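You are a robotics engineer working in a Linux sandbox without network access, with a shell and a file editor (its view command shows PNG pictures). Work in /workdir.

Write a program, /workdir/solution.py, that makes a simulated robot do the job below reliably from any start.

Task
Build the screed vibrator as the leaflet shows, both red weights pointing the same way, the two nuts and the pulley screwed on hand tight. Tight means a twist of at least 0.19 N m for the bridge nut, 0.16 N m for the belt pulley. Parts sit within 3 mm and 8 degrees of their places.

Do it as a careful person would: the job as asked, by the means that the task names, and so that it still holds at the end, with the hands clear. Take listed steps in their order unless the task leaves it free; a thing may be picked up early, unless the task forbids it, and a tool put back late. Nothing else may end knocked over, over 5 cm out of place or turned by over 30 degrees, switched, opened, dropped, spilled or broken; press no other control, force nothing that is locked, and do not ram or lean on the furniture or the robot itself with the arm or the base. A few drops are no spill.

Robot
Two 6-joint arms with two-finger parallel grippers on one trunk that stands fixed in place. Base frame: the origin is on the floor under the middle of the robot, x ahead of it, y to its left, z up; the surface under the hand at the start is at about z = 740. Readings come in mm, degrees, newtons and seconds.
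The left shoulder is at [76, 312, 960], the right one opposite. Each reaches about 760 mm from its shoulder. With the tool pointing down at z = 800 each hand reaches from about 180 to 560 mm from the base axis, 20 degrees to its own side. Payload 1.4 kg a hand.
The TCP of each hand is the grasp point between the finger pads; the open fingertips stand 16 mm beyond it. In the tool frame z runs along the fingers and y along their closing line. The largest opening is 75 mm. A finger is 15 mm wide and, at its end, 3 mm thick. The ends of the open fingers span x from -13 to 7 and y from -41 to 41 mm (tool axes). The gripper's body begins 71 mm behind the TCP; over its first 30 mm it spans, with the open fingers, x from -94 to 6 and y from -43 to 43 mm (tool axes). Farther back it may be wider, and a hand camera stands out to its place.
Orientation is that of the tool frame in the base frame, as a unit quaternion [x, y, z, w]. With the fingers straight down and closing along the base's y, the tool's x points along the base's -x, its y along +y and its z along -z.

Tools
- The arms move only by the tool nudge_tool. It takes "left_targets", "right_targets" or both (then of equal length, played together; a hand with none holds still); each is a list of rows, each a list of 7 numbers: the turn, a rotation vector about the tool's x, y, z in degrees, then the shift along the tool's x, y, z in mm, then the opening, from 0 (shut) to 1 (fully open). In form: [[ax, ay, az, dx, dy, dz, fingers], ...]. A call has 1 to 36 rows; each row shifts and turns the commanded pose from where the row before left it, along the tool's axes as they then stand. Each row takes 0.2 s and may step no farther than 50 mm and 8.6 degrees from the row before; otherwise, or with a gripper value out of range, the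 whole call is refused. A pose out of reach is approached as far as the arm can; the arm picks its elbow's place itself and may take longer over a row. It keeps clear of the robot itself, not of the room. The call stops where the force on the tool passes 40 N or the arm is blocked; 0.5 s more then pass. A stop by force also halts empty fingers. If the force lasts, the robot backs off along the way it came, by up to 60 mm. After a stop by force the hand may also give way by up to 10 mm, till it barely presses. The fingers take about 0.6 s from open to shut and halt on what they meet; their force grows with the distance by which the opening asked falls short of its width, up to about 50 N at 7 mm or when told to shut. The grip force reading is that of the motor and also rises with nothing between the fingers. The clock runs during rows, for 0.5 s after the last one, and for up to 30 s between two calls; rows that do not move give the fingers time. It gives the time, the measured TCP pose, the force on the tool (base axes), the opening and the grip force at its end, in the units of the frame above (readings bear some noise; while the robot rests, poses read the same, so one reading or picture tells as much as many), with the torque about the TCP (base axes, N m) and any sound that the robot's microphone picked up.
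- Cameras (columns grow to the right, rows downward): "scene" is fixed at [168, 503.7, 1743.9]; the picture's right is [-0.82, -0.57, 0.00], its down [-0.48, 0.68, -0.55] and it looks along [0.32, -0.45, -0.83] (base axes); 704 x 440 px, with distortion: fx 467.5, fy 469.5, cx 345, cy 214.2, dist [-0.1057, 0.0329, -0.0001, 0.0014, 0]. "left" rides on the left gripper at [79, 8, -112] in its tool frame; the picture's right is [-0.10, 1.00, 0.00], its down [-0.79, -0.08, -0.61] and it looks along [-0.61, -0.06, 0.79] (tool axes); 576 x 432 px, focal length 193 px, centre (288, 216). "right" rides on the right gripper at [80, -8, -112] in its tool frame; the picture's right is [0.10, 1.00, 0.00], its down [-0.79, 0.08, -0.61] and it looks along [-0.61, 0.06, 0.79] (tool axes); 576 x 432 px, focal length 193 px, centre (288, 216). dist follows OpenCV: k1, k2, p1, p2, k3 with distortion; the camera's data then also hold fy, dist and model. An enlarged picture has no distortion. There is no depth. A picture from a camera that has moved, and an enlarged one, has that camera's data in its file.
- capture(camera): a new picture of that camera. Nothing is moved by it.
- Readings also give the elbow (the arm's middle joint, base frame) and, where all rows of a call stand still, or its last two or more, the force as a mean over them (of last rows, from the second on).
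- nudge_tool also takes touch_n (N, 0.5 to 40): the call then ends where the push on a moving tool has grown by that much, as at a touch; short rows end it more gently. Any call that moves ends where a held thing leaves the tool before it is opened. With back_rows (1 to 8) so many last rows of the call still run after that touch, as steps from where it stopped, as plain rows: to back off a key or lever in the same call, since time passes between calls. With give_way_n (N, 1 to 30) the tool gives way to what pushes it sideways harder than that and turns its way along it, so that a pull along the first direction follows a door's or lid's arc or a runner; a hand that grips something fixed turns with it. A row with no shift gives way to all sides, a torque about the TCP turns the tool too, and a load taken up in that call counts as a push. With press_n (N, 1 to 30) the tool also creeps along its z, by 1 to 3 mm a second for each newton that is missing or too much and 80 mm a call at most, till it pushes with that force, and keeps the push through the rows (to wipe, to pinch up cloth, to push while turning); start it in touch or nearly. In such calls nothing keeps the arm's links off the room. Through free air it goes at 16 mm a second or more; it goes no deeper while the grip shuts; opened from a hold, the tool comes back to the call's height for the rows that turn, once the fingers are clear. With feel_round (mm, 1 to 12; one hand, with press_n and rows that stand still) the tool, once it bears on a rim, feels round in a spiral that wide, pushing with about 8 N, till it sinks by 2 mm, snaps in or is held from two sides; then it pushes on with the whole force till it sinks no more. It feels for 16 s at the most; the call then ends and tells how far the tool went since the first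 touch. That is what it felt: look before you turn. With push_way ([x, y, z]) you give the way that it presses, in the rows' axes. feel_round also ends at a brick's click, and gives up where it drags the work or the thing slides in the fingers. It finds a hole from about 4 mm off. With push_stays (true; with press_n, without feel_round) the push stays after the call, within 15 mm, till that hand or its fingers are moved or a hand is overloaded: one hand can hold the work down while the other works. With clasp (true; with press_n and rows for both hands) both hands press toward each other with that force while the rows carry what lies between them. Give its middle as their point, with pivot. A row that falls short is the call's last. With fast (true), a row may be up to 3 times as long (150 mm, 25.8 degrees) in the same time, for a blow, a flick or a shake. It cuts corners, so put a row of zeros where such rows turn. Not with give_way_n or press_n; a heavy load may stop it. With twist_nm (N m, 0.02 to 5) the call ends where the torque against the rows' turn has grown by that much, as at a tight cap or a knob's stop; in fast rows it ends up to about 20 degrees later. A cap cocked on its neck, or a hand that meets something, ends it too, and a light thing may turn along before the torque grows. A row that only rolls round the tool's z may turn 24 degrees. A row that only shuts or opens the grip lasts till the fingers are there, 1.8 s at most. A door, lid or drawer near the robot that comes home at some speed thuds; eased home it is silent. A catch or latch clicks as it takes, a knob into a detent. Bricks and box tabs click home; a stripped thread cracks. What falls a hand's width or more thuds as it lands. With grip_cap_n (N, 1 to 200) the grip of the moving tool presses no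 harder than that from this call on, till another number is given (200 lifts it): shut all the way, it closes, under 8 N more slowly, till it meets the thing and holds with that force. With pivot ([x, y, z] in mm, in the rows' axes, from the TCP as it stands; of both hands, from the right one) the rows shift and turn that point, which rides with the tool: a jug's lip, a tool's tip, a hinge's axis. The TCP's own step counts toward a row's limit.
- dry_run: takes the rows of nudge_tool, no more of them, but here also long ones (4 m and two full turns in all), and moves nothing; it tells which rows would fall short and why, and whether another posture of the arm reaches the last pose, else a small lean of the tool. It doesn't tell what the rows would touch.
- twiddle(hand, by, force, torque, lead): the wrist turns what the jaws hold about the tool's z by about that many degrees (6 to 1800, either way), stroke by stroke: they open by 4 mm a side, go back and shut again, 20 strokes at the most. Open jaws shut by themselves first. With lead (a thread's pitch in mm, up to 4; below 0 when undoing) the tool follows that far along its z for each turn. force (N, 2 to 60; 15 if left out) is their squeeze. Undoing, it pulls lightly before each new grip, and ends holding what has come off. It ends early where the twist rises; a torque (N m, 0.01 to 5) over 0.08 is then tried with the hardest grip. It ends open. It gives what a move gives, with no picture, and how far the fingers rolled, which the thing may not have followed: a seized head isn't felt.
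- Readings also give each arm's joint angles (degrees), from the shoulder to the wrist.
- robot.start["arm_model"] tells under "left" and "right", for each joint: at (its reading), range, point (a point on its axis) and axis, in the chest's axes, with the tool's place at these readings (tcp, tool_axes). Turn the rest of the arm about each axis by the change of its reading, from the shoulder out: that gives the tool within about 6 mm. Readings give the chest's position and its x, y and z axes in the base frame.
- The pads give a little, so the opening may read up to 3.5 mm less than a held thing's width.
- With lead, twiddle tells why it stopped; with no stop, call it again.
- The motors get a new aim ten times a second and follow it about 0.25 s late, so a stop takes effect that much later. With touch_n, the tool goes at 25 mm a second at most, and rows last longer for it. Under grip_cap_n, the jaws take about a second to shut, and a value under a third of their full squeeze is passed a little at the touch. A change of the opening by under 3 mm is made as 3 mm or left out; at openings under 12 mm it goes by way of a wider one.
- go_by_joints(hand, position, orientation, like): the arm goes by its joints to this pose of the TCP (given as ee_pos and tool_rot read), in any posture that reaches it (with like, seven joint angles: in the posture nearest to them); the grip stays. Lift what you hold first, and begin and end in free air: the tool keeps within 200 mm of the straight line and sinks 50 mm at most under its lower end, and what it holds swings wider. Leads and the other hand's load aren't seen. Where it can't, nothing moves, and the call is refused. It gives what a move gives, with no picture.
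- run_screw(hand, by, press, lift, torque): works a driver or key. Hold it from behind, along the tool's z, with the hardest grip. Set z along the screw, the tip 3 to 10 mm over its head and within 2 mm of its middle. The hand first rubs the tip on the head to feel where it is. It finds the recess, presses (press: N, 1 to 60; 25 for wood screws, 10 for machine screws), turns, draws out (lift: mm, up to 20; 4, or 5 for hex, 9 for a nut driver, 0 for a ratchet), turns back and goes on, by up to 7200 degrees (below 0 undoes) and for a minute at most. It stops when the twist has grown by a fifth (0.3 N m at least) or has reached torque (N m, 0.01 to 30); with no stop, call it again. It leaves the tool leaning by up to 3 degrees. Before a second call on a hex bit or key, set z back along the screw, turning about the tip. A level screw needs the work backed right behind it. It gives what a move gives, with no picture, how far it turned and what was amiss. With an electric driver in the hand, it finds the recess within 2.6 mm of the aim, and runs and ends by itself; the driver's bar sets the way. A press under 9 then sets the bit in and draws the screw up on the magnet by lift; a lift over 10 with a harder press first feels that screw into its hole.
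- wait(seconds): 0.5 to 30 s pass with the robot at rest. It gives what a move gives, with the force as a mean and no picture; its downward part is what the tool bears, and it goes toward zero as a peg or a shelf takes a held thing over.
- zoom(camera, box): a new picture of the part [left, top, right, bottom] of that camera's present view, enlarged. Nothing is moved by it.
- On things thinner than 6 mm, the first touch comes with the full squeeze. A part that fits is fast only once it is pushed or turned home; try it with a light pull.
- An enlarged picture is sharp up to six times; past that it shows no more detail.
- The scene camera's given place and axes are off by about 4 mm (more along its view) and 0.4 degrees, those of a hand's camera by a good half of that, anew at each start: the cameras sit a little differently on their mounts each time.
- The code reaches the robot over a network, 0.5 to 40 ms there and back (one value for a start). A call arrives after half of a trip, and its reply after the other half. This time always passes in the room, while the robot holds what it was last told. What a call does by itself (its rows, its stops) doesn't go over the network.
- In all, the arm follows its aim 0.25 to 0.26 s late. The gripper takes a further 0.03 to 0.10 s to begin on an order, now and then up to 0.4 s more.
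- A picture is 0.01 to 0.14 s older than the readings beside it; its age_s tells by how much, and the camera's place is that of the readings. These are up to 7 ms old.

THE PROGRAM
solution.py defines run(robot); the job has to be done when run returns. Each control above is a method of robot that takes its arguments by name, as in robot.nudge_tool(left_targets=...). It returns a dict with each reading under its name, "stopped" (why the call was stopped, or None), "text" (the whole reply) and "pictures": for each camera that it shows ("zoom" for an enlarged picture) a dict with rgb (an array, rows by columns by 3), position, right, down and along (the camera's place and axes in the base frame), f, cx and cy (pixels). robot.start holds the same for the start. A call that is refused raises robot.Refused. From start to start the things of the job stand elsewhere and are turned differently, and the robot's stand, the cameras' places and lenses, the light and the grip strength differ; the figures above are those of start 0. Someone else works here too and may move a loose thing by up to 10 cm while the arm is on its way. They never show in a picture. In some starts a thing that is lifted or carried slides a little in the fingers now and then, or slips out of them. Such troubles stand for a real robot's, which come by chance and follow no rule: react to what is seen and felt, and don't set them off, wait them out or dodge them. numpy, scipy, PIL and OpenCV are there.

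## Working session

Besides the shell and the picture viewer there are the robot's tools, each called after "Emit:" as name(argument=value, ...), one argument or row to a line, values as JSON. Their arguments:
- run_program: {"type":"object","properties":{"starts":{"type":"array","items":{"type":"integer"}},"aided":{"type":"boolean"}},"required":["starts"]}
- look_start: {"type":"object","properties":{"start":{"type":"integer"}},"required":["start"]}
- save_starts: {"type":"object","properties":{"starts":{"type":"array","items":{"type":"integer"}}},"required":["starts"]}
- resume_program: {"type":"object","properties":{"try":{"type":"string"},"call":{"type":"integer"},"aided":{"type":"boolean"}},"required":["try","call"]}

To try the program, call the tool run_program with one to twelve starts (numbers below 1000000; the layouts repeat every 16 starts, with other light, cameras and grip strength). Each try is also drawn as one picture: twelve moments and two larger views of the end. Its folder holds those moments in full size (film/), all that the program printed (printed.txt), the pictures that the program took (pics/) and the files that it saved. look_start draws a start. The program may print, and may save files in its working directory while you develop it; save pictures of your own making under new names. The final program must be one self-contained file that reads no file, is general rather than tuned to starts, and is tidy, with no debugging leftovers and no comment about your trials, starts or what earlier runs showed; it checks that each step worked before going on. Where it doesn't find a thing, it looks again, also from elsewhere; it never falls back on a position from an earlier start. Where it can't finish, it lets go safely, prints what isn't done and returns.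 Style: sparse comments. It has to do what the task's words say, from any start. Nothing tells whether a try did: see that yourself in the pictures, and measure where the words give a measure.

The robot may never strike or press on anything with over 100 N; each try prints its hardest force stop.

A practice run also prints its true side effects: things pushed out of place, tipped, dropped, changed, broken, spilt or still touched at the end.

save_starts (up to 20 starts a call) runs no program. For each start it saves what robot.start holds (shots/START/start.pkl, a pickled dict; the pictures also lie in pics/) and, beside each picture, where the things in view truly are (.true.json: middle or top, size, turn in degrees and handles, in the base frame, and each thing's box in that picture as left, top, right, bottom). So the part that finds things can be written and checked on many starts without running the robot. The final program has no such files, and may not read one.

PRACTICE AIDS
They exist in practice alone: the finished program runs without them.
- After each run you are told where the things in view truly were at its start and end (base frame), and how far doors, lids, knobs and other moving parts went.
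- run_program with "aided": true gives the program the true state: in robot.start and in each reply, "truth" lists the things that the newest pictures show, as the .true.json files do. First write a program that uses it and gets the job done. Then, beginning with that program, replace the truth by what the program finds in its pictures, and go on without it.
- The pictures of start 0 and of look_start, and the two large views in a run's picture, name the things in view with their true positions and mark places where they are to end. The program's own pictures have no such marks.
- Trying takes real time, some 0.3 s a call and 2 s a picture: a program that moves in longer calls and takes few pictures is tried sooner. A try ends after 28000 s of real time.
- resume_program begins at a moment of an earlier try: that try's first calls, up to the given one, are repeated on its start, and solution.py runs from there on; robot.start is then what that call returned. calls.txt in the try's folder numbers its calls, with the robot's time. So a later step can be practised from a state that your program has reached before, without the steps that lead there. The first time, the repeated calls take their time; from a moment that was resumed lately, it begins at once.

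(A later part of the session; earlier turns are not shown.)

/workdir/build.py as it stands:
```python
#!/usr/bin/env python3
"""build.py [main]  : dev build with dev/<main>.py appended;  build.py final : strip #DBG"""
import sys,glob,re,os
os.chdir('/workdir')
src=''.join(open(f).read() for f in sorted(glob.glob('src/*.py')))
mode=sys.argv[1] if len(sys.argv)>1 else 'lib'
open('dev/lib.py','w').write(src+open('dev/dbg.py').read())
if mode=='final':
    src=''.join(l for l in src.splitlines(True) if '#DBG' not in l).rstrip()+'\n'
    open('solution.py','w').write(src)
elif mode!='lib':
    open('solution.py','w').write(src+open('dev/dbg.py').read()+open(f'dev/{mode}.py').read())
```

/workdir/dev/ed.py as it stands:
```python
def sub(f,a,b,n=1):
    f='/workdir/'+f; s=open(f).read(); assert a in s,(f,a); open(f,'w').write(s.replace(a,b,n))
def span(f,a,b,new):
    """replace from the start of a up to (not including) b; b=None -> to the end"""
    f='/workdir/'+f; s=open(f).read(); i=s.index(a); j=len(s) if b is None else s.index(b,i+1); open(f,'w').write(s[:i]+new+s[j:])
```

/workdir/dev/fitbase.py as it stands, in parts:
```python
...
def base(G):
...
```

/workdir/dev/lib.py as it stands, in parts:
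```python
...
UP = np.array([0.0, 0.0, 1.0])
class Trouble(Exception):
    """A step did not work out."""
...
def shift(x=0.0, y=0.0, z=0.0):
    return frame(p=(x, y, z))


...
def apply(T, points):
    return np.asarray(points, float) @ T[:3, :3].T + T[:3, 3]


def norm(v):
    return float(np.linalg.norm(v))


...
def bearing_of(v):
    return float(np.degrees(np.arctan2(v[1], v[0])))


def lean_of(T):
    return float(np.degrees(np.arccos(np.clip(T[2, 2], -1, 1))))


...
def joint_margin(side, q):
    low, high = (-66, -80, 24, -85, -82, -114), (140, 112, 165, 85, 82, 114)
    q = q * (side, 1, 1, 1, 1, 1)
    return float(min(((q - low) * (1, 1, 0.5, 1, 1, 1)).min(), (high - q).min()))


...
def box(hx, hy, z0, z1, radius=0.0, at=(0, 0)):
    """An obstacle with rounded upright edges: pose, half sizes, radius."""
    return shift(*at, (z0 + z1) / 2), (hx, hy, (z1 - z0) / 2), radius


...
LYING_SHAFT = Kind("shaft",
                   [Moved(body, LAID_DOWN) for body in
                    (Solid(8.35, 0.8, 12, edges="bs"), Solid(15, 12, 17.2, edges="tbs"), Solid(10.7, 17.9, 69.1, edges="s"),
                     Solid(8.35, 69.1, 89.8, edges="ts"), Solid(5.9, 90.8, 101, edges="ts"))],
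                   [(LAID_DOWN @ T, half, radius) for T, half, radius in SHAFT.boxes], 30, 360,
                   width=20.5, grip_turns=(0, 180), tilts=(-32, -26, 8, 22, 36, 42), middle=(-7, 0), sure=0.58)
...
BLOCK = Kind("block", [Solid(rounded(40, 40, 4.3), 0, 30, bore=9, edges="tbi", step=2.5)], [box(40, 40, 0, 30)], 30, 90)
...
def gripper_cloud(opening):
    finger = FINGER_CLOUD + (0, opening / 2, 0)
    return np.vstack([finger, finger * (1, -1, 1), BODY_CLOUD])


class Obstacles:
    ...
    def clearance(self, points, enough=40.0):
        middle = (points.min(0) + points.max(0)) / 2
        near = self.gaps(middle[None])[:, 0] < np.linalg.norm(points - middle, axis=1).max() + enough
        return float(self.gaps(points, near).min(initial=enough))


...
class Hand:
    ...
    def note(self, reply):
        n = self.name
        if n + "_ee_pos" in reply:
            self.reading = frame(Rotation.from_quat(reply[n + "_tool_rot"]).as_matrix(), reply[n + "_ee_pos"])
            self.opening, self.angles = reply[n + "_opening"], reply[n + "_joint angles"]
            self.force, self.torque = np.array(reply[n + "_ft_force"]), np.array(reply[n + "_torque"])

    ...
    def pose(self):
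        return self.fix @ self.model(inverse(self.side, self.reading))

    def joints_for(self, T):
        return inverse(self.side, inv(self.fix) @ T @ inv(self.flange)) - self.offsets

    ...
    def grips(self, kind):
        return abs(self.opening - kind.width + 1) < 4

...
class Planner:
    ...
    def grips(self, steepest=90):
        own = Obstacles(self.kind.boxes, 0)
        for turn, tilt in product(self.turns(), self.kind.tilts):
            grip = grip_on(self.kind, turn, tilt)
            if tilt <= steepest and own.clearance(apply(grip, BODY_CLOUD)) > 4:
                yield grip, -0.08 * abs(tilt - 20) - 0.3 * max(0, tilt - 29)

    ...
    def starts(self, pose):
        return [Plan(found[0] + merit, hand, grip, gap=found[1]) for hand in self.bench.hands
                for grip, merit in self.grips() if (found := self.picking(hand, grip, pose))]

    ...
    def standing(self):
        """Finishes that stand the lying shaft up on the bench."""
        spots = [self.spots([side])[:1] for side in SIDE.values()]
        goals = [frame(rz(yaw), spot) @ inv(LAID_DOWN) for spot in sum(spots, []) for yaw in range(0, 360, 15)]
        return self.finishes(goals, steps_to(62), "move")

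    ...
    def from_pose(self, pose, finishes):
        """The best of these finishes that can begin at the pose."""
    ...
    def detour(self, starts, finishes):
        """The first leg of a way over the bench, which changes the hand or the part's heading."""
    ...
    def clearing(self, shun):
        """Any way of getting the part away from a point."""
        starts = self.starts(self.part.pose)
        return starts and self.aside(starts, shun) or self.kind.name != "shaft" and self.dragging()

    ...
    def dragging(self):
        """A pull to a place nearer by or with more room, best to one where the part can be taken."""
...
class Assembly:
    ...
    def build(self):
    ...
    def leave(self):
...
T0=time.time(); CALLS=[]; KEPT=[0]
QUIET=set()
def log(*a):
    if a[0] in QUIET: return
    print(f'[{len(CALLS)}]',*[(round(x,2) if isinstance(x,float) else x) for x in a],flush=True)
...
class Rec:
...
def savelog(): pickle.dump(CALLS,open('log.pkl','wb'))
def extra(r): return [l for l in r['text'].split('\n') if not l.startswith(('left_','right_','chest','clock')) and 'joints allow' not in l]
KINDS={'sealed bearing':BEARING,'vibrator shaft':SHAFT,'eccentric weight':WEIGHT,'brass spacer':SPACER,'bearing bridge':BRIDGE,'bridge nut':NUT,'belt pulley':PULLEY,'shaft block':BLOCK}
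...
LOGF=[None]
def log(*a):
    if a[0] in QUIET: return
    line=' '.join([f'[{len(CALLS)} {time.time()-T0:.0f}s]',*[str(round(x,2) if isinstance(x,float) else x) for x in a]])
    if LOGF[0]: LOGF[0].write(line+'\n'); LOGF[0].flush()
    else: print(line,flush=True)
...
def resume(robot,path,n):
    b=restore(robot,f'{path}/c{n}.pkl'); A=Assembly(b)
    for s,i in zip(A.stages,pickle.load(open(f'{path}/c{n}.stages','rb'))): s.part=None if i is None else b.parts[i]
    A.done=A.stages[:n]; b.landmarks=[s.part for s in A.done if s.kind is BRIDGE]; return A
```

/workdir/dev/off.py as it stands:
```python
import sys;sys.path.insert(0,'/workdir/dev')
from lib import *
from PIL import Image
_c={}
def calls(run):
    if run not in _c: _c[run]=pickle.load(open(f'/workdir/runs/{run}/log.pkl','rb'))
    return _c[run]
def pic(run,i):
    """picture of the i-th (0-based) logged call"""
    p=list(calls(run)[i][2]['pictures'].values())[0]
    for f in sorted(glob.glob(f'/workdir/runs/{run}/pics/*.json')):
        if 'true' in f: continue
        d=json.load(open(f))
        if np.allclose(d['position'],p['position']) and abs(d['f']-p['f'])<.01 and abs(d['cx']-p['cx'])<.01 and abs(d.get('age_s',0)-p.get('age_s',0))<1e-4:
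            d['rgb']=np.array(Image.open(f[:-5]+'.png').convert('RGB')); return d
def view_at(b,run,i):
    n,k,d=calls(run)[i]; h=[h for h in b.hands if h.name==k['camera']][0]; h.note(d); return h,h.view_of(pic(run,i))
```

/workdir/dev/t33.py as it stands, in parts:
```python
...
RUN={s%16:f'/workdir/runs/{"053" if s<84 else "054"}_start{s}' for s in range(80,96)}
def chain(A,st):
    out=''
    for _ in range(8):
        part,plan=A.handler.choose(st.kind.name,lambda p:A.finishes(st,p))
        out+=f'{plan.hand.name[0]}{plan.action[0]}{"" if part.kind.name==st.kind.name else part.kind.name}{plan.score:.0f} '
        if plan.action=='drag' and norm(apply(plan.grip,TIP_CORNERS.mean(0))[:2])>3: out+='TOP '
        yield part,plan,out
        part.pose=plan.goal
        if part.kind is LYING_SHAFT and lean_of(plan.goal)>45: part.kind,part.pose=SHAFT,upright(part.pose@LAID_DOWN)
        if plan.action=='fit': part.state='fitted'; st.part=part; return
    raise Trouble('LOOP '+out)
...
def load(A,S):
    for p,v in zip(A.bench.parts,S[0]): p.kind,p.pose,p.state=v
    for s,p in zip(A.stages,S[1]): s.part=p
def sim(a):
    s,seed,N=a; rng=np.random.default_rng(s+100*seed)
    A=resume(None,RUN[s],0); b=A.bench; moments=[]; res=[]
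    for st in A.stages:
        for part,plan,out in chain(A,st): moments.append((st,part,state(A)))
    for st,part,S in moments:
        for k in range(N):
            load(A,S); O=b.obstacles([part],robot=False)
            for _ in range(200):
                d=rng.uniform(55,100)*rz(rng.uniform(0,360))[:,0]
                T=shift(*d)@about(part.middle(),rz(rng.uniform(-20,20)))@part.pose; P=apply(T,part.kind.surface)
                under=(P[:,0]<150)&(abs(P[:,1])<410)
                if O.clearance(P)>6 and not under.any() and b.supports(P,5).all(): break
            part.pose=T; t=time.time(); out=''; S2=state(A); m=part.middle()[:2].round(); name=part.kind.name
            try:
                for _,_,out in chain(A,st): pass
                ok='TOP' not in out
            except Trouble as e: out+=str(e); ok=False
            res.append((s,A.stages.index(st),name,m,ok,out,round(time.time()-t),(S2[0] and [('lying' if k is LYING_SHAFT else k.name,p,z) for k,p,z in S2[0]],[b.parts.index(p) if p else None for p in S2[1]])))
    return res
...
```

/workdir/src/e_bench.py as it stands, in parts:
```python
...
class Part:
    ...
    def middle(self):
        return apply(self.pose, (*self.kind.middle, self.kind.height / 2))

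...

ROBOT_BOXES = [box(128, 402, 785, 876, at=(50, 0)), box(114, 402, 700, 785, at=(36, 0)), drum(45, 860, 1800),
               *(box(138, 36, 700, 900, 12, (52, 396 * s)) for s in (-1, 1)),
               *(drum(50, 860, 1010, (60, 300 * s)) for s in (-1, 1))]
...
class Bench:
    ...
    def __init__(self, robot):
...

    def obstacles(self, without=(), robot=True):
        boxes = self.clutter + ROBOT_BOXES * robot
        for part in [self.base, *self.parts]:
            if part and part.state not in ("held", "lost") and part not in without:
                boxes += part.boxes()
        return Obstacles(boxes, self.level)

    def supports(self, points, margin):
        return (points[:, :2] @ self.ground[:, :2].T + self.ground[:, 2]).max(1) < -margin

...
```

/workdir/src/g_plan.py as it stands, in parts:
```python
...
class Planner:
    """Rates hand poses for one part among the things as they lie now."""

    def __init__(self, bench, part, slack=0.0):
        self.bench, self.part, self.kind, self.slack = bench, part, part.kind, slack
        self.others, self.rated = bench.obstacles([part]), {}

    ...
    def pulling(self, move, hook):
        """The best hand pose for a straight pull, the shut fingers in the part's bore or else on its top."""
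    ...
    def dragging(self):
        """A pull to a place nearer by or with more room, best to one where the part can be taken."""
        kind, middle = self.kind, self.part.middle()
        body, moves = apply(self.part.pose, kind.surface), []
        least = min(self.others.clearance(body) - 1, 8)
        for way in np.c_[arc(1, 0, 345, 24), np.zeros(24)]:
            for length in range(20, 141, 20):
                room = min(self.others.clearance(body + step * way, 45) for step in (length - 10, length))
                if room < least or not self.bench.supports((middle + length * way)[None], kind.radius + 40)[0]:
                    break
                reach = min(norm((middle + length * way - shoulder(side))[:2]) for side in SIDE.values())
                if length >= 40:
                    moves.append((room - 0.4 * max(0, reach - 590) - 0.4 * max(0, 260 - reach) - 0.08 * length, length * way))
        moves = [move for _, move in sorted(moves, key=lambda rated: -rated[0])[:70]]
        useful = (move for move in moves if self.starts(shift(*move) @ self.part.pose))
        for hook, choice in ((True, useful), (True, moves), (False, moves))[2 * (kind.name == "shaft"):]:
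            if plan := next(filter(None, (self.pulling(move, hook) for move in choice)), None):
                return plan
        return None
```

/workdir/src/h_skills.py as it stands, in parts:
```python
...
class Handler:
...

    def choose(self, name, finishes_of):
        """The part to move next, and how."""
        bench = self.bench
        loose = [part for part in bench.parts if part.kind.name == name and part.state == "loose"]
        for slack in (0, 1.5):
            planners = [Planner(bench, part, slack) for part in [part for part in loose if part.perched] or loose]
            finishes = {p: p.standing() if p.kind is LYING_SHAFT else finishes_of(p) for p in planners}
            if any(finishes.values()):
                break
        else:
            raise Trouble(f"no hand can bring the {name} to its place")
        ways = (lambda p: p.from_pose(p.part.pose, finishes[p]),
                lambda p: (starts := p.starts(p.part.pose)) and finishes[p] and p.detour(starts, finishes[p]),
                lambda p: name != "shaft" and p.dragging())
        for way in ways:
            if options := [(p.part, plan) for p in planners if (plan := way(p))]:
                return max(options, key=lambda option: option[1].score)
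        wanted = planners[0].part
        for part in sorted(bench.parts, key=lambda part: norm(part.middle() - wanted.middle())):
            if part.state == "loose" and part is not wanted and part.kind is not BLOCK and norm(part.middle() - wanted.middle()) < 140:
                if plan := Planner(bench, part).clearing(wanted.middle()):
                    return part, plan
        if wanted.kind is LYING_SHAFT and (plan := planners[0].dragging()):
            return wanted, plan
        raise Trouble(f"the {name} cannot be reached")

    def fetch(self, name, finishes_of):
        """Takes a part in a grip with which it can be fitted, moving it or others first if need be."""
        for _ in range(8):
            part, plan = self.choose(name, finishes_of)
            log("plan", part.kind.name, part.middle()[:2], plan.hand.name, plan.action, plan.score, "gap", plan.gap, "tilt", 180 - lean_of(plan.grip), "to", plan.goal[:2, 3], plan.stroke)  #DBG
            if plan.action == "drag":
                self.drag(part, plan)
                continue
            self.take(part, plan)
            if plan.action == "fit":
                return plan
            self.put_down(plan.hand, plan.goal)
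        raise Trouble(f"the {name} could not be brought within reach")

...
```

```bash
cd /workdir && cat > /tmp/e9.py <<'E'
import sys; sys.path.insert(0,'/workdir/dev')
from ed import *
sub('src/e_bench.py',"box(128, 402, 785, 876, at=(50, 0)), box(114, 402, 700, 785, at=(36, 0))","box(124, 402, 790, 874, at=(46, 0)), box(114, 402, 700, 790, at=(36, 0))")
sub('src/g_plan.py',"""                if room < least or not self.bench.supports((middle + length * way)[None], kind.radius + 40)[0]:
""","""                if room < least:
""")
sub('src/g_plan.py',"if length >= 40:","if length >= 40 and self.bench.supports((middle + length * way)[None], kind.radius + 40)[0]:")
E
python3 /tmp/e9.py && python3 build.py lib && cd dev && python3 t34.py; ls *.py | tr '\n' ' '; cat drop.py | head -40; grep -n "" ../runs/054_start94/calls.txt | sed -n '386,390p'
```

```text
origin [176.25 -60.07 739.15] 35.0 least 8.308060230466879
right 10.018221711248351 [236.25 -60.07 739.15] [ 52.44  45.25 100.74  58.37 -27.76 -41.6 ] [-0.59 -0.01 -0.81] 0.15250444412231445
origin [194.63 -72.28 739.82] -158.6530658537951 least 6.330836016874144
right 22.296304501736515 [254.63 -72.28 739.82] [ 48.72  39.26 108.66  46.99 -14.52  15.67] [-0.37 -0.01 -0.93] 0.21990108489990234
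origin [169.45 -17.87 739.15] 45.39161028467205 least 1.9651192846421282
right 14.226063067166267 [229.45 -17.87 739.15] [ 52.49  44.73  98.13  52.54 -16.38  17.32] [-0.37 -0.04 -0.93] 3.7909815311431885
c.py cal0.py calls.py cam0.py data.py dbg.py drop.py e1.py e2.py e3.py e4.py ed.py err1.py explib.py fing0.py fing1.py fitbase.py fitparts.py full.py kin.py kin0.py lib.py m1.py m2.py m3.py m4.py m5.py m6.py m7.py m8.py off.py stiff.py t1.py t10.py t11.py t12.py t13.py t14.py t15.py t16.py t17.py t18.py t2.py t20.py t21.py t22.py t23.py t24.py t25.py t26.py t27.py t28.py t3.py t30.py t31.py t32.py t33.py t34.py t4.py t5.py t6.py t7.py t8.py t9.py trk.py vis.py x.py START=int(os.getcwd().split('start')[-1]) if 'start' in os.getcwd() else 0
PLANS={0:{0:'A',3:'C',7:'B'},1:{0:'C',2:'A',9:'A'},2:{1:'A',5:'A',8:'C'},3:{0:'B',4:'A',6:'A'},4:{1:'B',3:'A',7:'A'},5:{2:'C',5:'B',9:'B'},
       6:{1:'C',4:'B',8:'A'},7:{2:'B',5:'C',9:'C'},8:{3:'B',6:'B',7:'C'},9:{0:'A',4:'C',6:'C'},10:{0:'C',5:'A',7:'A'},11:{3:'C',6:'A',9:'A'}}[START%12]
_line_up=Assembly.line_up
def line_up(self,hand,stage,goal):
    mode=PLANS.pop(self.stages.index(stage),None)
    if not mode: return _line_up(self,hand,stage,goal)
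    if mode=='B': _line_up(self,hand,stage,goal)
    if mode=='C': hand.slide(shift(*(self.bench.base.pose[:3,:3]@(-26,18,0))))
    part,hand.held=hand.held,None
    print('DROP',stage.name,mode)
    hand.set_jaws(part.kind.width+12); hand.set_jaws(0); hand.held=part
    raise Trouble('test drop')
Assembly.line_up=line_up
_checkpoint=checkpoint
def checkpoint(A):
    _checkpoint(A)
    if not PLANS: raise Trouble('test over')
def run(robot):
    import traceback
    robot=Rec(robot); QUIET.update(['cal','base','yellow','fingers','   try']); LOGF[0]=open('log.txt','w')
    global print
    def print(*a,_p=print,**k):
        _p(*a,**k); log('PRINT',*a)
    A=Assembly(Bench(robot))
    try:
        A.bench.get_bearings(); A.survey.everything(); checkpoint(A)
        A.build()
    except Trouble as t: print('GAVE UP',t)
    except Exception: print(traceback.format_exc()[-900:])
    try: A.leave()
    finally: savelog(); print('time',round(time.time()-T0))
386:386 521.8 s zoom
387:387 521.9 s zoom
388:388 525.3 s nudge_tool
389:389 526.3 s nudge_tool
390:390 527.3 s wait
```

```bash
cd /workdir && cat > dev/res_tpl.py <<'E'
_checkpoint=checkpoint
def checkpoint(A):
    _checkpoint(A)
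    if len(A.done)>=UNTIL: raise Trouble('test over')
def run(robot):
    import traceback
    robot=Rec(robot); QUIET.update(['cal','base','yellow','fingers','   try']); LOGF[0]=open('log.txt','w')
    global print
    def print(*a,_p=print,**k):
        _p(*a,**k); log('PRINT',*a)
    A=resume(robot,FROM,N)
    for h in A.bench.hands: h.note(robot.start)
    try: A.build()
    except Trouble as t: print('GAVE UP',t)
    except Exception: print(traceback.format_exc()[-900:])
    try: A.leave()
    finally: savelog(); print('time',round(time.time()-T0))
E
cat > res.sh <<'E'
#!/bin/bash
# res.sh run N until
cd /workdir; (cat dev/full.py; echo "FROM,N,UNTIL='/workdir/runs/$1',$2,$3"; cat dev/res_tpl.py) > dev/res.py; python3 build.py res
E
chmod +x res.sh; ./res.sh 054_start94 4 5
```

```text
(no output)
```

Emit:
resume_program(
  try="054_start94",
  call=370,
)

```text
start 94: the program ran to its end; ended at 679 s after 126 calls; force stops 0; side effects: none; picture: runs/055_start94/film.png
truly, at the start (base frame, mm): sealed bearing middle [421.0, 21.0, 746.0], turned 144.0 degrees; vibrator shaft middle [456.0, 237.0, 791.0], turned -6.0 degrees; eccentric weight middle [389.0, -260.0, 749.0], turned -90.0 degrees; brass spacer middle [449.0, 82.0, 746.0], turned 83.0 degrees; eccentric weight middle [269.0, -48.0, 749.0], turned 50.0 degrees; sealed bearing middle [482.0, 367.0, 746.0], turned 10.0 degrees; bearing bridge middle [641.0, -91.0, 747.0], turned 77.0 degrees; bridge nut middle [545.0, 452.0, 746.0], turned 161.0 degrees; bridge nut middle [509.0, 259.0, 746.0], turned -17.0 degrees; belt pulley middle [522.0, -249.0, 750.0], turned 141.0 degrees
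truly, at the end (base frame, mm): sealed bearing middle [421.0, 21.0, 746.0], turned 144.0 degrees; vibrator shaft middle [517.0, 50.0, 811.0], turned -24.0 degrees; eccentric weight middle [502.0, 48.0, 786.0], turned -84.0 degrees; brass spacer middle [518.0, 50.0, 803.0], turned 88.0 degrees; eccentric weight middle [500.0, 47.0, 817.0], turned -84.0 degrees; sealed bearing middle [520.0, 50.0, 765.0], turned -20.0 degrees; bearing bridge middle [641.0, -91.0, 747.0], turned 77.0 degrees; bridge nut middle [545.0, 452.0, 746.0], turned 161.0 degrees; bridge nut middle [509.0, 259.0, 746.0], turned -17.0 degrees; belt pulley middle [522.0, -249.0, 750.0], turned 141.0 degrees
upper weight: the weight is not where it was
upper weight: the arm was stopped on its way
upper weight: the arm was stopped on its way
c5 125; GAVE UP test over
time 528
```

```bash
cd /workdir && cut -c1-260 runs/055_start94/log.txt | head -50; cd dev; python3 - <<'E'
from off import *
C=calls('055_start94')
for i,(n,k,d) in enumerate(C[:60]):
    if d.get('stopped') or 'reach' in d['text']: print(i+1,n,extra(d))
E
```

```text
[0 366s] plan weight [268.44 -51.61] right fit 26.2 gap 7.0 tilt 29.0 to [522.81  45.4 ] 0.0
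[0 366s] route 175 None 2.69 load 0
[1 370s] route 0 None 1.03 load 0
[4 376s] sight weight 13 0.03 1.0 [-6.59 -0.81  4.76]
[5 378s] sight weight 40 0.13 0.94 [-21.8   24.52  11.47]
[5 378s] PRINT upper weight: the weight is not where it was
[10 382s] route 0 None 6.0 load 0
[13 385s] route 0 None 6.0 load 0
[17 389s] blob [196.98 -84.85 749.15] 50.49 weight 0.99
[17 390s] plan weight [187.65 -77.45] right drag 11.65 gap 0 tilt 36.0 to [237.26 -63.99] 0.0
[17 390s] route 0 None 1.0 load 0
[18 391s] REACH ["right hand out of reach, approached as far as the arm can: row 5 (row 5: the arm would meet the robot's body; short by 13.0 mm and 3.0 degrees)"]
[18 391s] stopped right out of reach
[19 392s] PRINT upper weight: the arm was stopped on its way
[24 395s] plan weight [187.65 -77.45] left drag 8.48 gap 0 tilt 36.0 to [237.26 -63.99] 0.0
[24 395s] route 0 None 5.8 load 0
[25 399s] route 0 None 1.0 load 0
[26 402s] REACH ["left hand out of reach, approached as far as the arm can: row 28 (row 28: the arm would meet the robot's body; short by 12.0 mm and 2.0 degrees)"]
[26 402s] stopped left out of reach
[27 402s] PRINT upper weight: the arm was stopped on its way
[32 405s] swinging 0.49 0.2
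[33 406s] plan weight [187.65 -77.45] right drag 8.38 gap 0 tilt 36.0 to [237.26 -63.99] 0.0
[33 406s] route 0 None 6.0 load 0
[34 409s] route 0 None 1.0 load 0
[36 413s] swinging 0.1 0.16
[38 414s] sight weight 13 0.99 1.0 [-3.63  0.69  1.86]
[47 419s] sight weight 6 0.97 0.94 [-0.05 -0.33  0.27]
[62 435s] sight weight 40 1.0 1.0 [-0.13 -1.91 -0.98]
[62 435s] plan weight [250.15 -75.68] right fit 22.4 gap 7.0 tilt 36.0 to [522.81  45.4 ] 0.0
[62 435s] route 0 None 0.48 load 0
[65 438s] sight weight 13 1.0 1.0 [-2.07  0.74  0.19]
[70 444s] sight weight 6 0.97 1.0 [-0.84  0.25  0.08]
[80 450s] grip error [ 0.03 -0.11  1.44] [ 0.07  0.08 -0.1 ]
[87 457s] held weight 0.91 0.86 [-0.13  0.15 -0.37] [0.52 0.06 0.21] 47.7
[87 457s] route 175 None 1.0 load 4.61
[90 464s] orient 0.88 0.65 [0.6  0.78 1.94] [ 0.08 -0.21 -0.2 ]
[91 464s] held weight 0.94 0.86 [ 0.03  0.15 -0.11] [-0.03  0.01  0.02] 47.7
[92 465s] shaft 0.83 0.67 [ 0.   -0.   -0.14] [-0.11 -0.28  0.  ] top [-0.47  0.19] yaw 35.43
[95 469s] orient 0.87 0.74 [ 1.07 -2.04 -0.29] [-0.04  0.06 -0.19]
[95 469s] aim [ 2.02 -2.97  1.19] [ 0.08 -0.14  0.1 ]
[97 473s] swinging 1.27 0.16
[99 475s] orient 0.88 0.73 [0.18 0.21 0.36] [-0.   -0.01 -0.  ]
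[99 475s] aim [0.6  1.6  4.98] [ 0.16 -0.05  0.25]
[102 478s] orient 0.87 0.73 [-0.09  0.39  0.11] [ 0.01 -0.03  0.06]
[102 478s] aim [-0.4   0.24 -1.87] [0.12 0.06 0.05]
[103 478s] held weight 0.96 0.86 [ 0.03 -0.07  0.02] [ 0.   -0.03 -0.07] 47.7
[110 492s] orient 0.85 0.71 [-1.88  0.28 -1.33] [-0.15  0.24  0.14]
[110 492s] sink upper weight 0 4 [-0.75  1.8  38.2 ] [ 2.09 -5.07 21.05] [-1.53 -0.4   0.22]
[118 515s] orient 0.86 0.63 [-1.42  0.74 -1.06] [0.02 0.18 0.12]
[118 515s] sink upper weight 4 4 [-0.67 -1.31 -1.16] [ 0.04 -0.54 -0.44] [-0.49  0.01 -0.  ]
18 nudge_tool ["right hand out of reach, approached as far as the arm can: row 5 (row 5: the arm would meet the robot's body; short by 13.0 mm and 3.0 degrees)"]
26 nudge_tool ["left hand out of reach, approached as far as the arm can: row 28 (row 28: the arm would meet the robot's body; short by 12.0 mm and 2.0 degrees)"]
```

```bash
cd /workdir && grep -n "robot=\|ROBOT_BOXES" src/*.py; cat > /tmp/e10.py <<'E'
import sys; sys.path.insert(0,'/workdir/dev')
from ed import *
sub('src/e_bench.py',"box(124, 402, 790, 874, at=(46, 0)), box(114, 402, 700, 790, at=(36, 0))","box(130, 402, 785, 880, at=(52, 0)), box(120, 402, 700, 785, at=(42, 0))")
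sub('src/e_bench.py',"""    def obstacles(self, without=(), robot=True):
        boxes = self.clutter + ROBOT_BOXES * robot
""","""    def obstacles(self, without=(), snug=False):
        \"\"\"All that the hand has to avoid; when snug, without the margin in front of the robot.\"\"\"
        boxes = self.clutter + [(shift(x=-12 * snug) @ T, half, radius) for T, half, radius in ROBOT_BOXES]
""")
sub('src/g_plan.py',"def __init__(self, bench, part, slack=0.0):","def __init__(self, bench, part, slack=0.0, snug=False):")
sub('src/g_plan.py',"bench.obstacles([part]), {}","bench.obstacles([part], snug), {}")
sub('src/g_plan.py',"        kind, middle = self.kind, self.part.middle()\n        body, moves","        kind, middle, snug = self.kind, self.part.middle(), Planner(self.bench, self.part, self.slack, snug=True)\n        body, moves")
sub('src/g_plan.py',"(self.pulling(move, hook) for","(snug.pulling(move, hook) for")
sub('dev/t33.py',"O=b.obstacles([part],robot=False)","O=Obstacles(b.obstacles([part]) and b.clutter+[x for p in [b.base,*b.parts] if p is not part for x in p.boxes()],0)")
E
python3 /tmp/e10.py && python3 build.py lib && cd dev && python3 t34.py && export OMP_NUM_THREADS=1 OPENBLAS_NUM_THREADS=1 && time timeout 570 python3 t33.py 1 8
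```

```text
src/e_bench.py:20:ROBOT_BOXES = [box(124, 402, 790, 874, at=(46, 0)), box(114, 402, 700, 790, at=(36, 0)), drum(45, 860, 1800),
src/e_bench.py:49:    def obstacles(self, without=(), robot=True):
src/e_bench.py:50:        boxes = self.clutter + ROBOT_BOXES * robot
src/e_bench.py:134:            if hand.margin(T) > 4 and far and Obstacles(ROBOT_BOXES, 0).clearance(apply(T, BODY_CLOUD)) > 30:
src/g_plan.py:168:        cost += np.maximum(0, 140 - Obstacles(ROBOT_BOXES, 0).gaps(grid + 50 * UP).min(0))
origin [176.25 -60.07 739.15] 35.0 least -3.6919397695331213
right 10.018221711248351 [256.25 -60.07 739.15] [ 52.44  45.25 100.74  58.37 -27.76 -41.6 ] [-0.59 -0.01 -0.81] 0.15516018867492676
origin [194.63 -72.28 739.82] -158.6530658537951 least -5.669163983125856
right 22.296304501736515 [274.63 -72.28 739.82] [ 48.72  39.26 108.66  46.99 -14.52  15.67] [-0.37 -0.01 -0.93] 0.21760153770446777
origin [169.45 -17.87 739.15] 45.39161028467205 least -10.034880715357872
right 14.226063067166267 [249.45 -17.87 739.15] [ 52.49  44.73  98.13  52.54 -16.38  17.32] [-0.37 -0.04 -0.93] 3.606354236602783
1 3 spacer [655. -75.] False ld8 ld8 ld8 ld8 ld8 ld8 ld8 ld8 LOOP ld8 ld8 ld8 ld8 ld8 ld8 ld8 ld8  104
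5 9 pulley [793.  67.] False ld3 TOP lf22  17
5 9 pulley [793. 131.] False ld9 TOP lf23  18
9 1 shaft [ 660. -156.] False the shaft cannot be reached 0
10 4 weight [ 189. -434.] False rd14 TOP rf26  4
10 5 bearing [776.  28.] False the bearing cannot be reached 19
11 8 nut [792. 424.] False ld-0 TOP lf18  5
13 8 nut [849. 341.] False the nut cannot be reached 7
15 5 bearing [172. 429.] False ld8 TOP lf30  28
1672 9
real	6m57.416s
user	13m2.776s
sys	0m0.364s
```

```bash
cd /workdir && cat > /tmp/e11.py <<'E'
import sys; sys.path.insert(0,'/workdir/dev')
from ed import *
span('src/h_skills.py',"    def choose(self, name, finishes_of):","    def fetch(",'''    def choose(self, name, finishes_of, slack):
        """The part to move next and how, or None."""
        bench = self.bench
        loose = [part for part in bench.parts if part.kind.name == name and part.state == "loose"]
        planners = [Planner(bench, part, slack) for part in [part for part in loose if part.perched] or loose]
        finishes = {p: p.standing() if p.kind is LYING_SHAFT else finishes_of(p) for p in planners}
        if not any(finishes.values()):
            return None
        ways = (lambda p: p.from_pose(p.part.pose, finishes[p]),
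                lambda p: (starts := p.starts(p.part.pose)) and finishes[p] and p.detour(starts, finishes[p]),
                lambda p: name != "shaft" and p.dragging())
        for way in ways:
            if options := [(p.part, plan) for p in planners if (plan := way(p))]:
                return max(options, key=lambda option: option[1].score)
        wanted = planners[0].part
        for part in sorted(bench.parts, key=lambda part: norm(part.middle() - wanted.middle())):
            if part.state == "loose" and part is not wanted and part.kind is not BLOCK and norm(part.middle() - wanted.middle()) < 140:
                if plan := Planner(bench, part, slack).clearing(wanted.middle()):
                    return part, plan
        if wanted.kind is LYING_SHAFT and (plan := planners[0].dragging()):
            return wanted, plan
        return None

''')
sub('src/h_skills.py',"""            part, plan = self.choose(name, finishes_of)
""","""            choice = self.choose(name, finishes_of, 0) or self.choose(name, finishes_of, 1.5)
            if choice is None:
                raise Trouble(f"no hand can bring the {name} to its place")
            part, plan = choice
""")
sub('dev/t33.py',"        part,plan=A.handler.choose(st.kind.name,lambda p:A.finishes(st,p))\n","""        c=A.handler.choose(st.kind.name,lambda p:A.finishes(st,p),0) or A.handler.choose(st.kind.name,lambda p:A.finishes(st,p),1.5)
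        if not c: raise Trouble('NONE')
        part,plan=c
""")
sub('dev/t11.py',"lambda p:A.finishes(st,p))","lambda p:A.finishes(st,p),0)")
E
python3 /tmp/e11.py && python3 build.py lib && cd dev && cat > t35.py <<'E'
from t33 import *
for r in pickle.load(open('/tmp/mc1.pkl','rb')):
    if not r[4] and r[0] in (9,1,10,15):
        A=resume(None,RUN[r[0]],0); K={k.name:k for k in KINDS.values()}; K['lying']=LYING_SHAFT
        load(A,([(K[k],p,z) for k,p,z in r[7][0]],[None if i is None else A.bench.parts[i] for i in r[7][1]]))
        out=''
        try:
            for _,_,out in chain(A,A.stages[r[1]]): pass
        except Trouble as e: out+=str(e)
        print(r[:4],out,flush=True)
        if r[0]==9:
            part=min(A.bench.parts,key=lambda p:norm(p.middle()[:2]-r[3])); P=Planner(A.bench,part); res=[]
            print(A.bench.base.pose[:3,3],[(p.kind.name,p.middle()[:2].round()) for p in A.bench.parts if norm(p.middle()-part.middle())<200])
            for hand in A.bench.hands:
                for g,_ in P.grips():
                    T=part.pose@g; m=min(joint_margin(hand.side,hand.joints_for(shift(z=z)@T)) for z in (0,66)); c=apply(T,gripper_cloud(27))
                    res.append((round(min(m,*(P.others.clearance(c+z*UP) for z in (0,14,66))),1),round(m,1),hand.name,round(180-lean_of(g)),round(bearing_of(T[:,1])-90)))
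            print(sorted(res,reverse=True)[:5])
E
python3 t35.py
```

```text
(1, 3, 'spacer', array([655., -75.])) ld8 ld8 ld8 ld8 ld8 ld8 ld8 ld8 LOOP ld8 ld8 ld8 ld8 ld8 ld8 ld8 ld8 
(9, 1, 'shaft', array([ 660., -156.])) NONE
[ 523.14 -110.92  739.35] [('shaft', array([ 660., -156.])), ('bearing', array([ 523., -111.])), ('weight', array([ 567., -261.]))]
[(-2.9, -2.9, 'right', 60, 73), (-4.7, 7.8, 'right', 36, 13), (-5.0, -5.0, 'left', 60, -107), (-5.0, -5.0, 'left', 52, -107), (-5.0, -5.0, 'left', 44, -47)]
(10, 4, 'weight', array([ 189., -434.])) rd14 TOP rf26 
(10, 5, 'bearing', array([776.,  28.])) NONE
(15, 5, 'bearing', array([172., 429.])) ld8 TOP lf30 
```

```bash
cd /workdir && ls && wc -l src/*.py && cat build.py && python3 build.py full && wc -l solution.py
```

```text
build.py
dev
mont.py
pics
res.sh
runs
shots
solution.py
src
src_047
src_048
src_050
src_053
start0
v
   164 src/a_geo.py
   311 src/b_shapes.py
   146 src/c_vision.py
   246 src/d_hand.py
   267 src/e_bench.py
   214 src/f_survey.py
   245 src/g_plan.py
   208 src/h_skills.py
   507 src/i_job.py
  2308 total
#!/usr/bin/env python3
"""build.py [main]  : dev build with dev/<main>.py appended;  build.py final : strip #DBG"""
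import sys,glob,re,os
os.chdir('/workdir')
src=''.join(open(f).read() for f in sorted(glob.glob('src/*.py')))
mode=sys.argv[1] if len(sys.argv)>1 else 'lib'
open('dev/lib.py','w').write(src+open('dev/dbg.py').read())
if mode=='final':
    src=''.join(l for l in src.splitlines(True) if '#DBG' not in l).rstrip()+'\n'
    open('solution.py','w').write(src)
elif mode!='lib':
    open('solution.py','w').write(src+open('dev/dbg.py').read()+open(f'dev/{mode}.py').read())
2410 solution.py
```

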